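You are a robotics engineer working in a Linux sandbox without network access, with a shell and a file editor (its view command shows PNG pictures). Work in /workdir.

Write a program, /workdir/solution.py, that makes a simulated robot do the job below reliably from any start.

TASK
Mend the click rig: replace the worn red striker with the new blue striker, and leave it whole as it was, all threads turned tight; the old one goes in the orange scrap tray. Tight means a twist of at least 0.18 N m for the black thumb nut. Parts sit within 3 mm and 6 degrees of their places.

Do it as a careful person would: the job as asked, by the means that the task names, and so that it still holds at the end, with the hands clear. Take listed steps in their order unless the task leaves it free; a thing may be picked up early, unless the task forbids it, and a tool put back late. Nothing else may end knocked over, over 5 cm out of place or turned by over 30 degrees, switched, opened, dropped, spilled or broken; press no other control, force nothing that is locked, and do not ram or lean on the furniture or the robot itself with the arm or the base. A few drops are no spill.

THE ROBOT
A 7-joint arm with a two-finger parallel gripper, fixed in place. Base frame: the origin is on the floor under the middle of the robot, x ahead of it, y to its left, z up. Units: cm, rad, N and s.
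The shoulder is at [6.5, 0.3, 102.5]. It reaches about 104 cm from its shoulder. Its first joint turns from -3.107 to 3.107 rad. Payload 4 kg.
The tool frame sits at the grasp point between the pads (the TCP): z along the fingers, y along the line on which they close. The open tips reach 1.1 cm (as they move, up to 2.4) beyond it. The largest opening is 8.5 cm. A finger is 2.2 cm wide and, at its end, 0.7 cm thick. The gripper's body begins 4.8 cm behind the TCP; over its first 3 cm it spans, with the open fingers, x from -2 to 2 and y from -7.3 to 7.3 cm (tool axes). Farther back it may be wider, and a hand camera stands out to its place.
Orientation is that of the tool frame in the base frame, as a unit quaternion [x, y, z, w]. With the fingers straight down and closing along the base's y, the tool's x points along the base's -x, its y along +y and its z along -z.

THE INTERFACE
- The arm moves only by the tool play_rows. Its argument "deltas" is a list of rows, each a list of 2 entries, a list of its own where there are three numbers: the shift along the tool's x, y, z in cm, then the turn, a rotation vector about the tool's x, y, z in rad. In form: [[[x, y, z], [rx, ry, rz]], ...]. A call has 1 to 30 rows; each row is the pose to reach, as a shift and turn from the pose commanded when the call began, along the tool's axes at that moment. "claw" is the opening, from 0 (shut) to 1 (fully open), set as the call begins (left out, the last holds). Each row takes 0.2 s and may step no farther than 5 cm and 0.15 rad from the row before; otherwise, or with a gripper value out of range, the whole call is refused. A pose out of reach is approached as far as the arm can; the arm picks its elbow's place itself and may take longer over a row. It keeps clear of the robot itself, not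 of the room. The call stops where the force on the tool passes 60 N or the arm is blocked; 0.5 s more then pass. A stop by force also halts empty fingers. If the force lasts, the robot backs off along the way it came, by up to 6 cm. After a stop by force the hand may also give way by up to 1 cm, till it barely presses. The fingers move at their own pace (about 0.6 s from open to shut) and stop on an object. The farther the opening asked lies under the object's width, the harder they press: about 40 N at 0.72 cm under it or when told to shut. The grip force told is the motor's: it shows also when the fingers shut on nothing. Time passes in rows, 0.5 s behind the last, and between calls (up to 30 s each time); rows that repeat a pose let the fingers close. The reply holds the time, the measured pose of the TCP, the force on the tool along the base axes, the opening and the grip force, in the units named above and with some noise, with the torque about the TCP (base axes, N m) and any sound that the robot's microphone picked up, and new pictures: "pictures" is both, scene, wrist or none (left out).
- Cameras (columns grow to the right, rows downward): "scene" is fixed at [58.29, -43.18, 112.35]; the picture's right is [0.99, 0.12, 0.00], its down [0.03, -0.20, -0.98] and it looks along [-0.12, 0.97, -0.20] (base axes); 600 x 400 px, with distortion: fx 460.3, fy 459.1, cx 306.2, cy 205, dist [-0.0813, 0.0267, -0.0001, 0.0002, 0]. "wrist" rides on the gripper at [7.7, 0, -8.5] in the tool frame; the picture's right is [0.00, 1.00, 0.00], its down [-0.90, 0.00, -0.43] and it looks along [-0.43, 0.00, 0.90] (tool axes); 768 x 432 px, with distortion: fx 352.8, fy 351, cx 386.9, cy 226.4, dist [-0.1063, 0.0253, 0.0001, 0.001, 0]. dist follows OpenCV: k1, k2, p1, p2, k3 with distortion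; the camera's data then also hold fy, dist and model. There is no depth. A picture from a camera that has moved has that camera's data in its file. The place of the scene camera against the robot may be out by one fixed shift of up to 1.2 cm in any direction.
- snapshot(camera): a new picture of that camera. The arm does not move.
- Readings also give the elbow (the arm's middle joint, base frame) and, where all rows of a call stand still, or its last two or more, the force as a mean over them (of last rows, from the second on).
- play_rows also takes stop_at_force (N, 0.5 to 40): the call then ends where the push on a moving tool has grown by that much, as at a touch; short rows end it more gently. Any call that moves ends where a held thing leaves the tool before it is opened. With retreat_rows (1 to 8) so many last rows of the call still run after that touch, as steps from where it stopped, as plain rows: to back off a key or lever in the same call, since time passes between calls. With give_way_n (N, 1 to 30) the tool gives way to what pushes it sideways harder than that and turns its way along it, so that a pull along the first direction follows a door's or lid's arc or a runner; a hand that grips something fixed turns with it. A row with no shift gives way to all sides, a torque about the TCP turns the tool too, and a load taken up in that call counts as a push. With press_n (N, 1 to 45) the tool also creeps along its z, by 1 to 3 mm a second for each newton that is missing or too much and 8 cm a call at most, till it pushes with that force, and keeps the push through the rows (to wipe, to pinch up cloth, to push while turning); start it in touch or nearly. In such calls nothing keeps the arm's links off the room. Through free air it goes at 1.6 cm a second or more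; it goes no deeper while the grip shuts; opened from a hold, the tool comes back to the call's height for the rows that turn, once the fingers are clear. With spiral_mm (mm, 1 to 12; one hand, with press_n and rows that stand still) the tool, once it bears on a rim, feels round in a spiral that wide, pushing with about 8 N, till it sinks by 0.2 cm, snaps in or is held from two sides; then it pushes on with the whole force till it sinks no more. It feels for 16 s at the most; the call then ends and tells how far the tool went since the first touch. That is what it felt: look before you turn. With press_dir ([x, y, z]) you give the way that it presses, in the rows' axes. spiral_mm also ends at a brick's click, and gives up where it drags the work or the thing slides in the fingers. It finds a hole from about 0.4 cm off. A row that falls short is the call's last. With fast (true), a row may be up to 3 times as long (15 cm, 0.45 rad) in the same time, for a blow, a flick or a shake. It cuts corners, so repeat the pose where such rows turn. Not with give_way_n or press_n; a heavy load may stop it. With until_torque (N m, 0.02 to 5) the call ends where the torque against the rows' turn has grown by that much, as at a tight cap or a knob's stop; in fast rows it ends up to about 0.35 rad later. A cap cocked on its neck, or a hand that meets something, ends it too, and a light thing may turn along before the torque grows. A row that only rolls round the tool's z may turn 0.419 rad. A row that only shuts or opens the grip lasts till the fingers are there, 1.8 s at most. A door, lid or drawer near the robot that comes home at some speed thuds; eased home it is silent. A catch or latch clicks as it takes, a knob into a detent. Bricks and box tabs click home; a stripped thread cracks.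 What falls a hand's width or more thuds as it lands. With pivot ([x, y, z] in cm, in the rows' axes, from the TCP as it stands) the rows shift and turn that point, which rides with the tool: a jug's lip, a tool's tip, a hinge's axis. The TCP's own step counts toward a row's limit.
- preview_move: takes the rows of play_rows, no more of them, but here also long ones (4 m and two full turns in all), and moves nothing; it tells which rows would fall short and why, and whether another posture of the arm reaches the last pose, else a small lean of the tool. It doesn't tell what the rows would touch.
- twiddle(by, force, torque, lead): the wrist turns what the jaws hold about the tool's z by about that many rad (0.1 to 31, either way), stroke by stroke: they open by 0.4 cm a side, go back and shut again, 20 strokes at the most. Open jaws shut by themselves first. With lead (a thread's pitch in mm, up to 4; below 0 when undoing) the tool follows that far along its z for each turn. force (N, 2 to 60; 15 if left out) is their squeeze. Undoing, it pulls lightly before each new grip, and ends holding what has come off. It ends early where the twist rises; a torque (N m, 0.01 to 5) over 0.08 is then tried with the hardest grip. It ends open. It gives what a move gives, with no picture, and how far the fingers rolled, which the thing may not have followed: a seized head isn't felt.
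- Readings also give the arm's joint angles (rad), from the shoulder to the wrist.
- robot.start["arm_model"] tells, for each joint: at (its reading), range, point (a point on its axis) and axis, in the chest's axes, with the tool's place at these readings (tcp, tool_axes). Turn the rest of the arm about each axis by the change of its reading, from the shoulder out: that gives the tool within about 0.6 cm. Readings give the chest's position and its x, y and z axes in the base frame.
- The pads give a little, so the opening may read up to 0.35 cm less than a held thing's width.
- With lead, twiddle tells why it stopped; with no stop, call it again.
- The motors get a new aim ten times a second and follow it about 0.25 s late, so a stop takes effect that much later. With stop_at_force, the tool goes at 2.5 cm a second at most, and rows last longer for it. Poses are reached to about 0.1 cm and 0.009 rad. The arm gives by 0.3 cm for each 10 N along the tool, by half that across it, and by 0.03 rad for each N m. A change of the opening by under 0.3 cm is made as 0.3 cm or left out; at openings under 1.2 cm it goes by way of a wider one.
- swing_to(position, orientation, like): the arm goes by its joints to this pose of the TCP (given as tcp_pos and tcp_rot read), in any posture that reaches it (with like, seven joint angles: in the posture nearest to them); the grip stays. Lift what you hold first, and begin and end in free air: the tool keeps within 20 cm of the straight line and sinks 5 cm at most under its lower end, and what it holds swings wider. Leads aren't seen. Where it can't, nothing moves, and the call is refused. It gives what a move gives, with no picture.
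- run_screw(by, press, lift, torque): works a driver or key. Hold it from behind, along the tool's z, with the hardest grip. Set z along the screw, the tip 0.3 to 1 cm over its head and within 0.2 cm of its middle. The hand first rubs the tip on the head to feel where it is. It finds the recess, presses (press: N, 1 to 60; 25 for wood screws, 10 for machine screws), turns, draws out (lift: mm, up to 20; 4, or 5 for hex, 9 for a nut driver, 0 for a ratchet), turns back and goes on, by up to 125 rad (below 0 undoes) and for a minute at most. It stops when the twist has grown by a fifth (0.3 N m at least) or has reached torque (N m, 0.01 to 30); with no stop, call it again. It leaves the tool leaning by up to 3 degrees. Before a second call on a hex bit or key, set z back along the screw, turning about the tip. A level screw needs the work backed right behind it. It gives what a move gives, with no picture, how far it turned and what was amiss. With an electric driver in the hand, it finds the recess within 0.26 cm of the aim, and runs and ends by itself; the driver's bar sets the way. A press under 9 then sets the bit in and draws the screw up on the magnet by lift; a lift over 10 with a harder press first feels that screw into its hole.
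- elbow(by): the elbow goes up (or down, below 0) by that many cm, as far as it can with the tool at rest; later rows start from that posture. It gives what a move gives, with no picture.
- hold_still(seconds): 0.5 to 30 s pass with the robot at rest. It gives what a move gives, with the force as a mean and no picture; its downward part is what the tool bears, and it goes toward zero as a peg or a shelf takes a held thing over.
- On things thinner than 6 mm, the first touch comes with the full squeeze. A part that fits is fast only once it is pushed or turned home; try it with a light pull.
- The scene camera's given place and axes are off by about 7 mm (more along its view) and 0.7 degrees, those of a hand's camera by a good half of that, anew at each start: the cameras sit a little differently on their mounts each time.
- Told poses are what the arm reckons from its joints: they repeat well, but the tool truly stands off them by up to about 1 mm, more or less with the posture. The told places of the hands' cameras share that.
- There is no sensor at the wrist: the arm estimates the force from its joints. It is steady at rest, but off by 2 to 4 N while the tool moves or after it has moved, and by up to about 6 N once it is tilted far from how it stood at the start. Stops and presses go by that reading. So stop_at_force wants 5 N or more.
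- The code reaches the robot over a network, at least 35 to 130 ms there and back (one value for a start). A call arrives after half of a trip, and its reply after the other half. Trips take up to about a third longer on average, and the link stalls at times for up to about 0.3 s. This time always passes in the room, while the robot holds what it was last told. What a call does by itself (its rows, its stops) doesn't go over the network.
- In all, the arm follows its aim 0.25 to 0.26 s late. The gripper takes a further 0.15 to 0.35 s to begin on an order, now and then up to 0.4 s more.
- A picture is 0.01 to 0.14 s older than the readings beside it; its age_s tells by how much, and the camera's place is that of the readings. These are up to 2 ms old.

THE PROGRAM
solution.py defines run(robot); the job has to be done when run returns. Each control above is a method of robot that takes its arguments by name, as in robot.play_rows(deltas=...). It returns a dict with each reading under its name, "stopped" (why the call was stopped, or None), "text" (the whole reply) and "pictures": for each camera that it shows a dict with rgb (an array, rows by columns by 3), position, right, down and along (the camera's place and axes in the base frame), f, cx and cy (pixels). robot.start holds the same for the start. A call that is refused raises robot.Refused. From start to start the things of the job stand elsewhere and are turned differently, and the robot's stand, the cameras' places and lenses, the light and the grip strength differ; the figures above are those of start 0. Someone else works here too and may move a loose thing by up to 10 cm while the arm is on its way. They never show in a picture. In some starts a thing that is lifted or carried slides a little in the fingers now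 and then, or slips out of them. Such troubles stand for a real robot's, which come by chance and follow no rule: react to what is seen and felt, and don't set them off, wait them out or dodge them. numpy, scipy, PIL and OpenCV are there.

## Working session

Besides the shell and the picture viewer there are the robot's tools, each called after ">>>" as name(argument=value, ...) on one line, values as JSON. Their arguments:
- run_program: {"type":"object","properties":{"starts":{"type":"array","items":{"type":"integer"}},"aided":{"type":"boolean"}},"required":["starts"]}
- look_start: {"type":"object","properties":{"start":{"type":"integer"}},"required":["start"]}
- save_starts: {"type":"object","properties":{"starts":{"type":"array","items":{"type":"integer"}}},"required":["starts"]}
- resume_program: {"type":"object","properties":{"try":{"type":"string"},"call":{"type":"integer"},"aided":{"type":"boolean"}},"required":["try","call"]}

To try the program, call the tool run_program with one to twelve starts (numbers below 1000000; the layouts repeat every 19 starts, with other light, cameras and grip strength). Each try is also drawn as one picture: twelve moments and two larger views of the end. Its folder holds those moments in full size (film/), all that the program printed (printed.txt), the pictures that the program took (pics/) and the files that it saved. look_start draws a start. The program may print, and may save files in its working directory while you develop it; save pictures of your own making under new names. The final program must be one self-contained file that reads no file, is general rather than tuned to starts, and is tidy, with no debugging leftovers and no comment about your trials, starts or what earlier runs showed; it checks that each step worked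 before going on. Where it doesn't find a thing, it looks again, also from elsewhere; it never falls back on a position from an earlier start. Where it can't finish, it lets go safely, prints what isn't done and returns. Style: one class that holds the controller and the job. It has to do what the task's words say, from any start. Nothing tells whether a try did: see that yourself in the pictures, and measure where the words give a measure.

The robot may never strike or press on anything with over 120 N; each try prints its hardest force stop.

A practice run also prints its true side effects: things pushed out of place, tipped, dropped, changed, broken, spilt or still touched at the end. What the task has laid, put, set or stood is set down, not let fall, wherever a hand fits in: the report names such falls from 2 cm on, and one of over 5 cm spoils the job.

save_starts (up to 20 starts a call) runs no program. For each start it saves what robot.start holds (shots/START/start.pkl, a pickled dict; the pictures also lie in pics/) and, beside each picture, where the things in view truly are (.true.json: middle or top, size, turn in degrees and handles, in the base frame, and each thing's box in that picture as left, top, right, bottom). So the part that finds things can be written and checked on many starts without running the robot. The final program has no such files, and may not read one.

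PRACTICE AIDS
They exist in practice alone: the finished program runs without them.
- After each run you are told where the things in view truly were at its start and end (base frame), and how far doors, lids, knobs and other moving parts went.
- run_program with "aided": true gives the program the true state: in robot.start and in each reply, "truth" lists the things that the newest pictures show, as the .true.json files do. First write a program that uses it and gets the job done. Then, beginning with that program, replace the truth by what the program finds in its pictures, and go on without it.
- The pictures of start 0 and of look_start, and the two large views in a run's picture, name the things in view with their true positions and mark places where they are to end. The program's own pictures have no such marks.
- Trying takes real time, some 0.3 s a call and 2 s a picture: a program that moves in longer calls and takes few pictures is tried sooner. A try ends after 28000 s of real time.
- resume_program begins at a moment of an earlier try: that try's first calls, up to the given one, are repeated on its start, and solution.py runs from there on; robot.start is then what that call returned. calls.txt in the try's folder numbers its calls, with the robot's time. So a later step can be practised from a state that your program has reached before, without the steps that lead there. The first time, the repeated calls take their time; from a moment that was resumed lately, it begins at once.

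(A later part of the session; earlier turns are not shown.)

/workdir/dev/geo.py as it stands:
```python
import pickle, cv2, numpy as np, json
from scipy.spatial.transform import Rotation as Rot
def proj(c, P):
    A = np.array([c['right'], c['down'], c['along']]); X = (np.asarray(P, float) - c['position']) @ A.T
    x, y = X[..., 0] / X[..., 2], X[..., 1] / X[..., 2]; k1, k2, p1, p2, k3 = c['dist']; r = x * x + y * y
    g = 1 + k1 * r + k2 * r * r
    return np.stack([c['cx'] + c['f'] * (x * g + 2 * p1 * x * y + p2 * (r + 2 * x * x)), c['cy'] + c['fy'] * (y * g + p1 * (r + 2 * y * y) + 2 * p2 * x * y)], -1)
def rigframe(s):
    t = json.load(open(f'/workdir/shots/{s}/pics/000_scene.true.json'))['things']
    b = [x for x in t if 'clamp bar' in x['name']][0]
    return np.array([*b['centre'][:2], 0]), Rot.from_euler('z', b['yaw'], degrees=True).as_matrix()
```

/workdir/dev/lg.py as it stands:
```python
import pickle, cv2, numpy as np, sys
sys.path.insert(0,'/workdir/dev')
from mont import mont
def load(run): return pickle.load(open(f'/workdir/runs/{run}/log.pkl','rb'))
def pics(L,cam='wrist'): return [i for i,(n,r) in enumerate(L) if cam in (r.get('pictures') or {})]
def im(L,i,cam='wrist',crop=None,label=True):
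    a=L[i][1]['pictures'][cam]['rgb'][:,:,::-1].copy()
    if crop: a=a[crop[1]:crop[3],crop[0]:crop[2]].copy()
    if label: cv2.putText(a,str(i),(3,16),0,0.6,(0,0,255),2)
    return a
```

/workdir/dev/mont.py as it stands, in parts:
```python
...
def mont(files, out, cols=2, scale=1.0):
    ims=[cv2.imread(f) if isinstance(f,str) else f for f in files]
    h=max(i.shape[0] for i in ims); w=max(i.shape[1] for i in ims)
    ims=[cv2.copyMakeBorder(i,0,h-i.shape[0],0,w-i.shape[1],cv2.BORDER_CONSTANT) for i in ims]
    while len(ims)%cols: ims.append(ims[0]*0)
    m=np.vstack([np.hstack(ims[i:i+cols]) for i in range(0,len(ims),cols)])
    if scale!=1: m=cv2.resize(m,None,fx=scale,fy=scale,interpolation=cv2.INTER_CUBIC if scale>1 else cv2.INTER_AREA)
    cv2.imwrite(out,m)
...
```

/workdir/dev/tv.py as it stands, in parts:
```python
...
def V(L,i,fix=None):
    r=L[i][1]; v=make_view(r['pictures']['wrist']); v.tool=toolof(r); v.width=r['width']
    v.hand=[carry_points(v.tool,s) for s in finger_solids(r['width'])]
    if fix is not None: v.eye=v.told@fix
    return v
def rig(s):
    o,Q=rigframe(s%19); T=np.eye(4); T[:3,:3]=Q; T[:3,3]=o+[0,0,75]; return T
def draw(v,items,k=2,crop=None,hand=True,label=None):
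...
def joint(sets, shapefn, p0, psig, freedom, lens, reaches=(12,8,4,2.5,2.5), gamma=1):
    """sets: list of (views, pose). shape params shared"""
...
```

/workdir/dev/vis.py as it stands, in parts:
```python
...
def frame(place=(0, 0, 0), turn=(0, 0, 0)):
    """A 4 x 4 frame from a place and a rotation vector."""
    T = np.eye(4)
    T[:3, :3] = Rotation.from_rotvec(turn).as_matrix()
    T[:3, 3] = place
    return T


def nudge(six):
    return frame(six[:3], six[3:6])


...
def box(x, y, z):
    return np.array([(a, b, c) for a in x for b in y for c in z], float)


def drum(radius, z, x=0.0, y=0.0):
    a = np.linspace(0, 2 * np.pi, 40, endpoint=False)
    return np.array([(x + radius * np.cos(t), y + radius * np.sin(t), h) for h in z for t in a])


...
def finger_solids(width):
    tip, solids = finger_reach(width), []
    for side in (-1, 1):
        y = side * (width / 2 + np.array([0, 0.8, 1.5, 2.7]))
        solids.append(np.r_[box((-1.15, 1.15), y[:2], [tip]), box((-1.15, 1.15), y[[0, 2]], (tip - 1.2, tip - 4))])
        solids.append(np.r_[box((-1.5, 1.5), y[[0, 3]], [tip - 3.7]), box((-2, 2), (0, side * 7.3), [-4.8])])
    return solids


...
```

View /workdir/v/m.png

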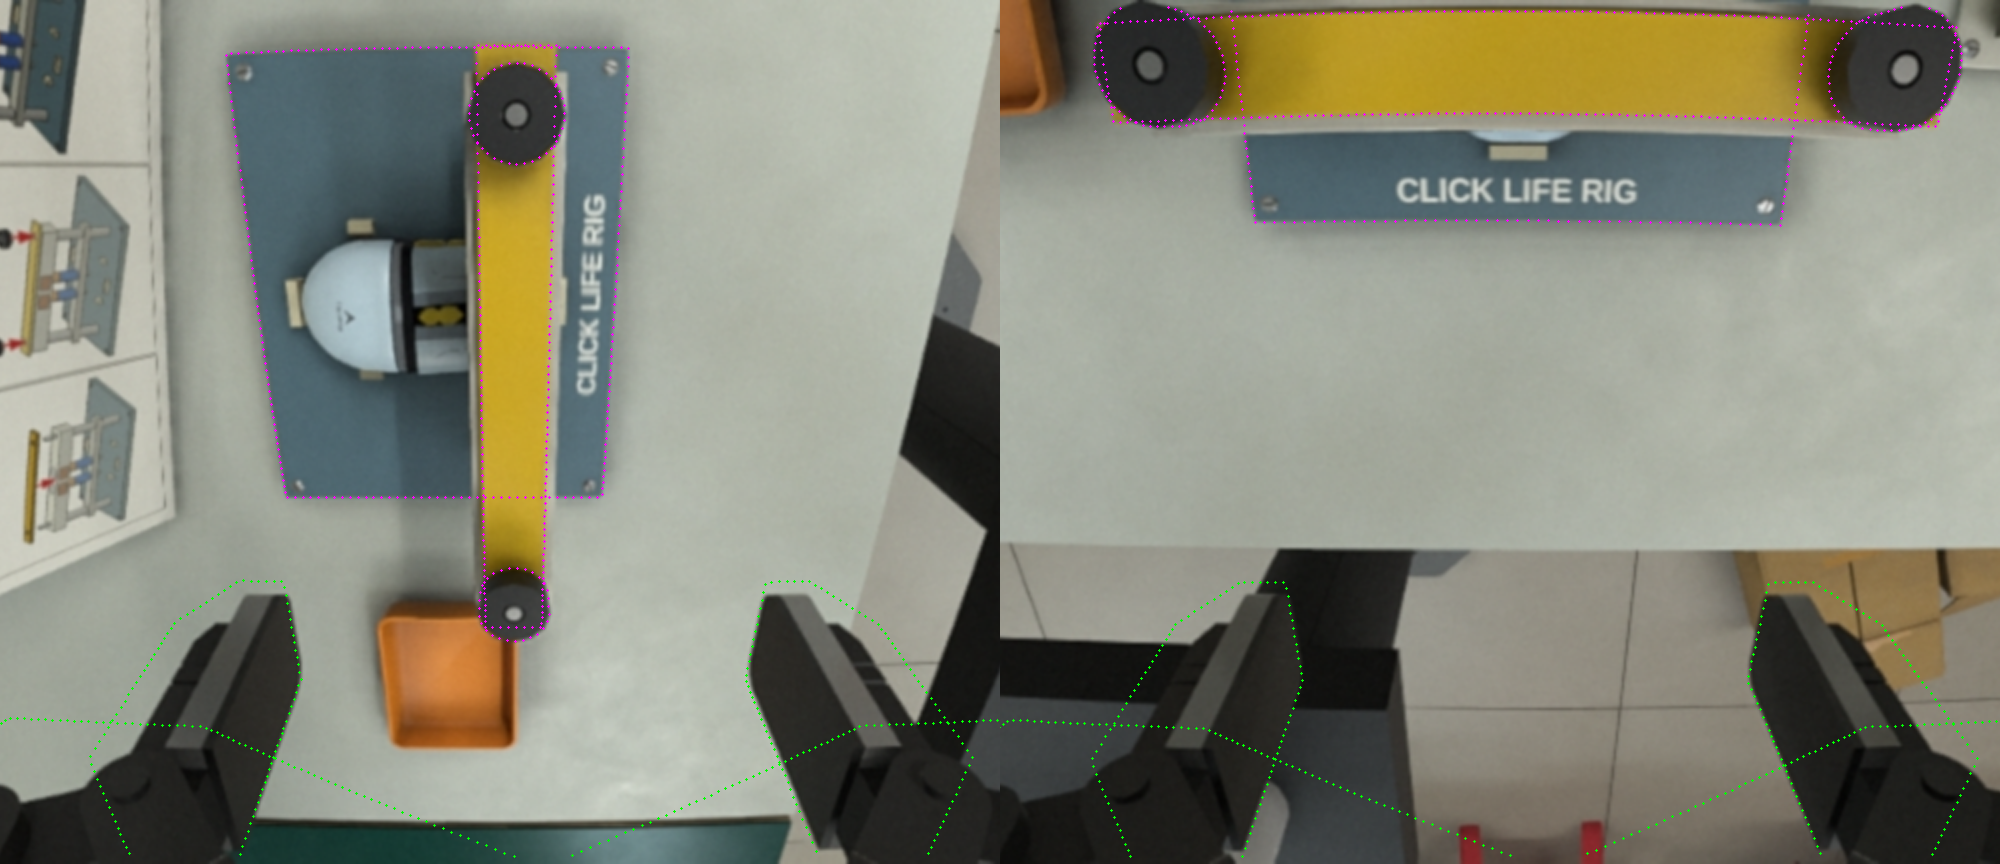

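```bash
cd /workdir; python3 - <<'EOF'
s=open('dev/vis.py').read()
s=s.replace("box((-2, 2), (0, side * 7.3), [-4.8])","box((-2, 2), (y[0], side * 7.3), [-4.8])")
open('dev/vis.py','w').write(s)
EOF
python3 - <<'EOF'
import sys; sys.path.insert(0,'/workdir/dev')
from tv import *
import pickle
F=pickle.load(open('dev/fix.pkl','rb')); runs=(('007_start14',14),('007_start1',1),('007_start4',4)); Ls=[load(r) for r,_ in runs]
def sets(idx,place,which=(0,1,2)): return [([V(Ls[k],i,F[k]) for i in idx if i<len(Ls[k])],rig(runs[k][1])@frame(place)) for k in which]
Z=[0]*6; ims=[]
def go(name,S,fn,p0,fr,crop=(234,0,534,432),show=0):
    print(name); p,X=joint(S,fn,p0,[.5]*len(p0),fr,Z,reaches=(6,4,2.5,2.5))
    ims.append(draw(S[0][0][show],[(S[0][1]@nudge(X[0]),fn(*p))],crop=crop,hand=False))
go('spare',sets((2,8,28,103),(22,4,0.7),(0,1)),lambda r,a,b:[(drum(r,(a,b)),'blue')],[.8,2.1,5.7],[.2,.2,0,0,0,0],show=3)
go('buffer',sets((81,82,115),(-15,-17,0),(0,1)),lambda r,a,h:[(drum(r,(0,a)),'orange'),(drum(h,[a]),'hole')],[.8,1.4,.35],[.2,.2,0,0,0,0])
go('nut',sets((25,26,40),(17,-13,0)),lambda r,a,b:[(drum(r,(a,b)),'black')],[1.37,.4,1.6],[.2,.2,0,0,0,0])
go('bar',sets((54,55),(0,-21,0),(0,2)),lambda x,y,h,c:[(drum(h,[.6],x=c),'hole'),(drum(h,[.6],x=-c),'hole'),(box((-x,x),(-y,y),(0,.6)),'yellow')],[10.8,1.2,.5,8.8],[.2,.2,0,0,0,.02])
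go('block',sets((67,68,127),(0,-13,0),(0,2)),lambda x,y,h,c,d,e:[(drum(h,[2.6],x=c),'hole'),(drum(h,[2.6],x=-c),'hole'),(drum(d,[2.6],x=e),'hole'),(drum(d,[2.6],x=-e),'hole'),(box((-x,x),(-y,y),[2.6]),'white')],[10.1,1.6,.5,8.8,1.1,1.6],[.2,.2,0,0,0,.02])
go('tray',sets((2,8,10,90),(-26,4,0),(1,2)),lambda x,y,h:[(np.r_[box((-x,x),(-y,y),[h]),box((-x+.4,x-.4),(-y+.4,y-.4),[0])],'orange')],[6,4.5,2.5],[.2,.2,0,0,0,.02],show=3)
go('guide',sets((97,108),(-1.6,0,0),(0,1)),lambda h,z:[(drum(h,[z]),'hole')],[.37,6.2],[.05,.05,0,0,0,0])
mont(ims,'v/m.png',7,0.5)
EOF
```

```text
spare
params [0.768 2.255 5.715] {np.str_('blue'): (np.float64(0.32), np.float64(0.83))}
    [0.053 0.063 0.   ] [ 0.  0. -0.] fix [-0.  0.  0.] [-0. -0.  0.]
    [ 0.072 -0.003 -0.   ] [0. 0. 0.] fix [-0.  0.  0.] [-0. -0.  0.]
buffer
params [0.794 1.438 0.35 ] {np.str_('orange'): (np.float64(0.2), np.float64(1.0))}
    [0.11  0.102 0.   ] [ 0.  0. -0.] fix [0. 0. 0.] [-0. -0. -0.]
    [ 0.048 -0.057 -0.   ] [ 0.  0. -0.] fix [-0.  0. -0.] [0. 0. 0.]
nut
params [1.357 0.34  1.542] {np.str_('black'): (np.float64(0.25), np.float64(0.95))}
    [-0.036  0.088  0.   ] [ 0.  0. -0.] fix [ 0. -0.  0.] [-0. -0.  0.]
    [-0.032  0.044 -0.   ] [-0. -0.  0.] fix [ 0.  0. -0.] [-0.  0. -0.]
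    [-0.065  0.064  0.   ] [ 0. -0. -0.] fix [ 0. -0.  0.] [ 0. -0.  0.]
bar
params [10.752  1.183  0.472  8.769] {np.str_('hole'): (np.float64(0.17), np.float64(1.0)), np.str_('yellow'): (np.float64(0.07), np.float64(0.99))}
    [0.079 0.083 0.   ] [-0.     0.     0.648] fix [ 0. -0.  0.] [-0.  0.  0.]
    [ 0.02  -0.042 -0.   ] [0.    0.    1.517] fix [-0.  0. -0.] [-0.  0.  0.]
block
params [10.062  1.588  0.467  8.792  1.094  1.592] {np.str_('hole'): (np.float64(0.25), np.float64(0.9)), np.str_('white'): (np.float64(0.2), np.float64(0.99))}
    [0.053 0.099 0.   ] [ 0.   -0.    0.68] fix [ 0. -0.  0.] [-0. -0. -0.]
    [ 0.019  0.03  -0.   ] [ 0.    -0.     1.145] fix [ 0.  0. -0.] [-0. -0. -0.]
tray
params [5.862 4.368 2.416] {np.str_('orange'): (np.float64(0.23), np.float64(0.86))}
    [-0.041  0.127 -0.   ] [-0.    -0.     0.794] fix [ 0.  0. -0.] [-0. -0.  0.]
    [-0.01   0.064  0.   ] [-0.    0.    0.58] fix [ 0. -0.  0.] [-0.  0.  0.]
guide
params [0.425 6.332] {np.str_('hole'): (np.float64(0.16), np.float64(0.91))}
    [0.006 0.061 0.   ] [-0.  0. -0.] fix [0. 0. 0.] [-0.  0.  0.]
    [ 0.     0.006 -0.   ] [-0. -0.  0.] fix [ 0.  0. -0.] [-0.  0. -0.]
```

View /workdir/v/m.png

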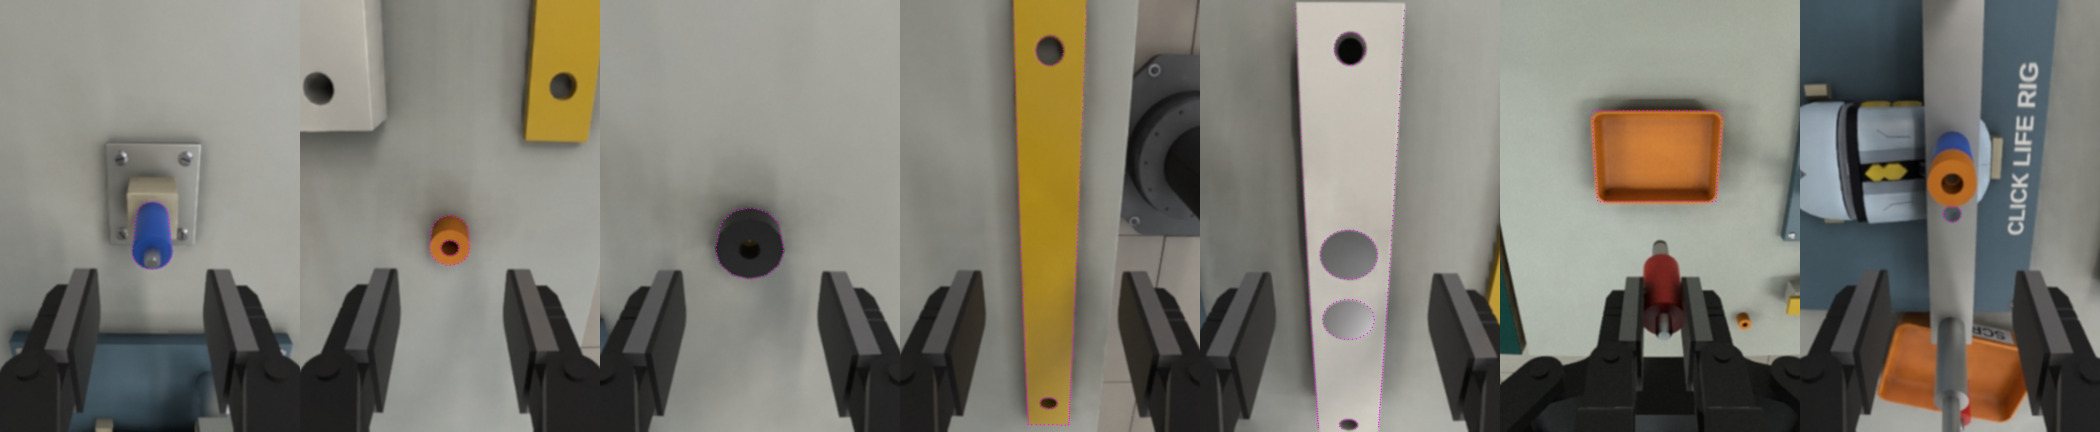

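```bash
cd /workdir && ls . dev runs shots | head -120 && cat dev/base.py && cat dev/e5.py
```

```text
.:
dev
pics
runs
shots
solution.py
start0
v

dev:
base.py
e1.py
e2.py
e3.py
e4.py
e5.py
ev.sh
fix.pkl
geo.py
lg.py
mont.py
tv.py
vis.py

runs:
002_start1
003_start1
004_start1
005_start1
006_start1
006_start17
006_start4
007_start1
007_start14
007_start4

shots:
0
1
10
11
12
13
14
15
16
17
18
2
3
4
5
6
7
8
9
import numpy as np, cv2, pickle, time
from scipy.spatial.transform import Rotation as Rot
from scipy.optimize import least_squares
np.set_printoptions(precision=3, suppress=True, linewidth=160)

class Dev:
    def __init__(s, robot, model=None):
        s.robot = robot; s.n = 0; s.log = []
        s.model = robot.start.get('arm_model', model)
        s.take(robot.start, 'start'); s.sync(); s.t0 = time.time()
    def sync(s): s.cp, s.cR = s.p.copy(), s.R.copy()
    def take(s, r, name=''):
        s.r = r
        s.p = np.array(r['tcp_pos'], float); s.R = Rot.from_quat(r['tcp_rot']).as_matrix()
        s.q = np.array(r['joint angles'])
        s.log.append((name, r))
        return r
    def show(s, name):
        r = s.r
        loc = s.Q.T @ (s.p - s.o)
        e = s.Q.T @ (s.p - s.cp); a = s.Q.T @ Rot.from_matrix(s.R @ s.cR.T).as_rotvec() * 1000
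        yaw = Rot.from_matrix(s.Q.T @ s.R).as_euler('ZYX', degrees=True)[0]
        F = s.Q.T @ np.array(r.get('mean force', r['force']))
        print(f"[{len(s.log)-1}] {name}: t={r['time']} {loc.round(2)} yaw={yaw:.1f} e={e.round(2)} a={a.round(0)} F={F.round(1)} Tz={r['torque'][2]} w={r['width']} ff={r['finger_force']} q357={s.q[[2,4,6]].round(2)} {(r['stopped'] or '')[:70]}")
    def frame(s, o, yaw):
        s.o = np.array([o[0], o[1], 0.]); s.Q = Rot.from_euler('z', yaw, degrees=True).as_matrix()
    def W(s, x, y, z): return s.o + s.Q @ np.array([x, y, z], float)
    def O(s, yaw, tilt=0):
        return s.Q @ Rot.from_euler('z', yaw, degrees=True).as_matrix() @ np.diag([1., -1, -1]) @ Rot.from_euler('y', tilt, degrees=True).as_matrix()
    def fk(s, q):
        m = s.model; p = np.array(m['tcp'], float); R = np.array(m['tool_axes'], float).T
        for j in range(6, -1, -1):
            a = np.array(m['axis'][j]); c = np.array(m['point'][j])
            T = Rot.from_rotvec(a / np.linalg.norm(a) * (q[j] - m['at'][j])).as_matrix()
            p = c + T @ (p - c); R = T @ R
        return p + np.array(s.r['chest position']), R
    def ik(s, p, R):
        az = np.arctan2(p[1], p[0] - 6)
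        j7 = (np.arctan2(R[1, 0], R[0, 0]) - az + np.pi) % (2 * np.pi) - np.pi
        q0 = np.array([az, 0.6, 0, 1.3, 0, 1.2, j7])
        def res(q):
            a, B = s.fk(q)
            return np.r_[a - p, 30 * Rot.from_matrix(B @ R.T).as_rotvec(), q[2] * 3]
        return least_squares(res, q0).x
    def swing(s, p, R):
        q = s.ik(p, R); print('ik', q)
        r = s.take(s.robot.swing_to(position=p.tolist(), orientation=Rot.from_matrix(R).as_quat().tolist(), like=q.tolist()), 'swing')
        s.cp, s.cR = p.copy(), R.copy(); s.show('swing'); print(s.q)
    def play(s, rows, name, verbose=False, **kw):
        r = s.take(s.robot.play_rows(deltas=[[list(map(float, a)), list(map(float, b))] for a, b in rows], **kw), name)
        s.cp = s.cp + s.cR @ np.array(rows[-1][0]); s.cR = s.cR @ Rot.from_rotvec(rows[-1][1]).as_matrix()
        s.show(name)
        if r['stopped'] or 'press_n' in kw or 'give_way_n' in kw or 'out of reach' in r['text']: s.sync(); verbose = True
        if verbose: s.extra()
        return r
    def go(s, p, R=None, step=3., name='go', hold=0, **kw):
        R = s.cR if R is None else R
        d = s.cR.T @ (p - s.cp); rv = Rot.from_matrix(s.cR.T @ R).as_rotvec()
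        n = int(min(30 - hold, max(1, np.ceil(np.linalg.norm(d) / step), np.ceil(np.linalg.norm(rv) / 0.14))))
        rows = [(d * k / n, rv * k / n) for k in range(1, n + 1)]
        return s.play(rows + rows[-1:] * hold, name, **kw)
    def rel(s, d, n=1, rv=(0, 0, 0), name='rel', hold=0, **kw):
        d = np.array(d, float); rv = np.array(rv, float)
        rows = [(d * k / n, rv * k / n) for k in range(1, n + 1)]
        return s.play(rows + rows[-1:] * hold, name, **kw)
    def roll(s, a, dz=0, **kw):
        return s.rel((0, 0, dz), n=int(np.ceil(abs(a) / 0.41)), rv=(0, 0, a), name='roll', **kw)
    def claw(s, w, pic=None):
        kw = {'pictures': pic} if pic else {}
        return s.rel((0, 0, 0), claw=w / 8.5, name='claw', **kw)
    def call(s, fn, **kw):
        r = s.take(getattr(s.robot, fn)(**kw), fn); s.show(fn); s.extra()
        if fn != 'hold_still': s.sync()
        return r
    def extra(s):
        std = ('time', 'tcp_pos', 'tcp_rot', 'force', 'mean force', 'torque', 'width', 'finger_force', 'elbow', 'chest position', 'chest axes', 'joint angles', "joints allow a turn about the tool's z of")
        print('      ', [l for l in s.r['text'].split('\n') if l.split(':')[0] not in std])
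    def snap(s, cam='wrist'):
        r = s.robot.snapshot(camera=cam); s.r = {**s.r, **r}; s.log.append(('snap', s.r)); return r
    def save(s):
        print('real', time.time() - s.t0)
        pickle.dump(s.log, open('log.pkl', 'wb'))
    def truth(s, key=''):
        for t in s.r.get('truth', []):
            if key not in t['name']: continue
            c = t.get('centre', t.get('top'))
            print('     ', t['name'], s.Q.T @ (np.array(c) - s.o), t.get('yaw'), t.get('tilt'))
    def autoframe(s):
        b = [t for t in s.r['truth'] if 'clamp bar' in t['name']][0]
        s.frame(b['centre'], b['yaw'])
Y = 0
def lay(s, x, y, z, w, key):
    O = s.O(Y)
    s.swing(s.W(x, y, 99), O)
    s.go(s.W(x, y, z + 0.8), O, pictures='wrist')
    s.go(s.W(x, y, z - 0.4), O, stop_at_force=5, step=0.15); s.snap(); s.truth(key)
    at = s.p.copy()
    s.claw(w, 'wrist'); s.truth(key)
    s.go(s.W(x, y, z + 4), O, pictures='wrist', hold=1); s.truth(key)
    s.go(s.W(x, y, 99), O, pictures='wrist')
    return at

def fetch(s, at, w, wg, key):
    O = s.O(Y)
    s.swing(np.r_[at[:2], 99], O)
    s.go(at + [0, 0, 4], O, claw=w / 8.5, pictures='wrist', hold=1); s.truth(key)
    s.go(at + [0, 0, 0.03], O, step=0.5, hold=2)
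    s.claw(wg, 'wrist')
    s.go(np.r_[at[:2], 99], O, pictures='wrist'); s.truth(key)

def seat(s, x, y, z0, z1, key):
    O = s.O(Y)
    s.swing(s.W(x, y, 99), O)
    s.go(s.W(x, y, z0 + 3), O, pictures='wrist', hold=2)
    s.go(s.W(x, y, z0), O, step=0.5, pictures='both', hold=2); s.truth(key)
    r = s.go(s.W(x, y, z1 - 0.4), O, stop_at_force=6, step=0.2, pictures='both'); s.truth(key)
    if s.p[2] > z1 + 0.2:
        s.rel((0, 0, 0), hold=2, press_n=10, spiral_mm=4, pictures='both'); s.truth(key)
        if s.p[2] > z1 + 0.2:
            s.go(np.r_[s.p[:2], z1 - 0.4], stop_at_force=10, step=0.2, pictures='both'); s.truth(key)

def run(robot):
    s = Dev(robot)
    try:
        s.autoframe()
        s.swing(s.W(0, 0, 104), s.O(0)); s.snap()
        for yaw, x, y in [(0, 0, 0), (180, 0, 0), (90, 0, 0), (90, 0, -10)]:
            s.swing(s.W(x, y, 100), s.O(yaw)); s.rel((0, 0, 0), pictures='wrist')
        s.claw(4.4)
        nuts = []
        for x, py in [(-8.8, -13), (8.8, -20)]:
            s.swing(s.W(x, 0, 99), s.O(Y))
            s.go(s.W(x, 0, 95), s.O(Y), pictures='wrist', hold=1)
            s.go(s.W(x, 0, 92.35), s.O(Y), step=0.5, hold=2, pictures='wrist')
            for k in range(6):
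                r = s.call('twiddle', by=-31, lead=-1.25, force=30)
                if r['finger_force'] > 3: break
            s.go(s.cp + [0, 0, 2], step=0.5, pictures='wrist'); s.truth('nut')
            s.go(s.cp + [0, 0, 3.5])
            nuts.append(lay(s, 17, py, 77.85, 4.4, 'nut'))
        s.swing(s.W(1.5, 0, 99), s.O(0))
        s.go(s.W(1.5, 0, 95), s.O(0), pictures='wrist', hold=1)
        s.go(s.W(1.5, 0, 91), s.O(0), stop_at_force=5, step=0.2, claw=3.4 / 8.5)
        s.go(s.W(1.5, 0, 91.55), s.O(0), hold=2)
        s.claw(0, 'wrist')
        s.go(s.W(1.5, 0, 95), s.O(0), step=0.3, stop_at_force=10, pictures='both'); s.truth('bar')
        s.go(s.W(1.5, 0, 99), s.O(0))
        bar = lay(s, 1.5, -21, 77.5, 4.4, 'bar')
        s.swing(s.W(1.5, 0, 99), s.O(0))
        s.go(s.W(1.5, 0, 95), s.O(0), pictures='wrist', claw=0.6, hold=1)
        s.go(s.W(1.5, 0, 89.5), s.O(0), step=0.5, hold=2)
        s.claw(0, 'wrist')
        s.go(s.W(1.5, 0, 96), s.O(0), step=0.3, stop_at_force=10, pictures='both'); s.truth('block')
        s.go(s.W(1.5, 0, 99), s.O(0))
        block = lay(s, 1.5, -13, 78.1, 5.0, 'block')
        s.swing(s.W(-1.6, 0, 99), s.O(0))
        s.go(s.W(-1.6, 0, 95), s.O(0), pictures='wrist', claw=0.4, hold=1)
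        s.go(s.W(-1.6, 0, 90), s.O(0), pictures='both', hold=1)
        s.go(s.W(-1.6, 0, 87.45), s.O(0), step=0.5, hold=2)
        s.claw(1.25, 'both')
        s.go(s.W(-1.6, 0, 90), s.O(0), step=0.3, stop_at_force=15, pictures='both'); s.truth('buffer'); s.truth('striker')
        s.go(s.W(-1.6, 0, 99), s.O(0))
        buf = lay(s, -15, -17, 77.65, 3.4, 'buffer')
        s.swing(s.W(-1.6, 0, 99), s.O(0))
        s.go(s.W(-1.6, 0, 89), s.O(0), pictures='wrist', hold=1)
        s.go(s.W(-1.6, 0, 85.7), s.O(0), step=0.5, hold=2)
        s.claw(0, 'both')
        s.go(s.W(-1.6, 0, 90), s.O(0), step=0.3, stop_at_force=15, pictures='both'); s.truth('striker')
        s.go(s.W(-1.6, 0, 101), s.O(0), pictures='wrist')
        s.swing(s.W(-26, 4, 101), s.O(90)); s.snap(); s.truth('tray')
        tray = [np.array(t['top']) for t in s.r['truth'] if 'tray' in t['name'] and 'top' in t][0]
        s.go(np.r_[tray[:2], 101])
        s.go(np.r_[tray[:2], 84], pictures='both')
        s.go(np.r_[tray[:2], 81], stop_at_force=5, step=0.2, pictures='wrist')
        s.claw(4, 'both')
        s.go(np.r_[tray[:2], 99], pictures='wrist'); s.truth('striker')
        s.swing(s.W(-1.6, 0, 99), s.O(0))
        s.go(s.W(-1.6, 0, 90), s.O(0), pictures='wrist', hold=1)
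        s.go(s.W(-1.6, 0, 99), s.O(0))
        s.swing(s.W(-1.6, 2, 99), s.O(90))
        s.go(s.W(-1.6, -3, 90), s.O(90), pictures='wrist', hold=1)
        s.go(s.W(-1.6, -3, 99), s.O(90))
        fetch(s, s.W(22, 4, 82.27), 3.4, 0, 'striker')
        seat(s, -1.6, 0, 89, 85.7, 'striker')
        s.claw(3.4, 'wrist')
        s.go(s.W(-1.6, 0, 89), s.O(0), pictures='wrist', hold=1); s.truth('striker')
        s.go(s.W(-1.6, 0, 99), s.O(0))
        fetch(s, buf, 3.4, 1.25, 'buffer')
        seat(s, -1.6, 0, 89, 87.45, 'buffer')
        s.claw(3.4, 'wrist')
        s.go(s.W(-1.6, 0, 90), s.O(0), pictures='wrist', hold=1); s.truth('buffer')
        s.go(s.W(-1.6, 0, 99), s.O(0))
        fetch(s, block, 5.0, 0, 'block')
        seat(s, 1.5, 0, 95, 89.5, 'block')
        s.claw(5, 'wrist')
        s.go(s.W(1.5, 0, 99), s.O(0), pictures='wrist'); s.truth('block')
        fetch(s, bar, 4.4, 0, 'bar')
        seat(s, 1.5, 0, 94.3, 91.55, 'bar')
        s.claw(4.4, 'wrist')
        s.go(s.W(1.5, 0, 99), s.O(0), pictures='wrist'); s.truth('bar')
        for x, at in zip([-8.8, 8.8], nuts):
            fetch(s, at, 4.4, 0, 'nut')
            s.swing(s.W(x, 0, 99), s.O(Y))
            s.go(s.W(x, 0, 97), pictures='wrist', hold=1)
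            s.go(s.W(x, 0, 94.6), step=0.5, hold=2, pictures='wrist')
            s.go(s.W(x, 0, 92.5), stop_at_force=5, step=0.15, pictures='both'); s.truth('nut')
            for k in range(6):
                r = s.call('twiddle', by=31, lead=1.25, force=30, torque=0.3)
                s.snap(); s.truth('nut')
                if r['stopped']: break
            s.go(s.cp + [0, 0, 3], step=0.5, pictures='wrist'); s.truth('nut')
            s.go(s.cp + [0, 0, 4])
        s.swing(s.W(0, 0, 104), s.O(90)); s.snap(); s.truth()
    finally:
        s.save()
```

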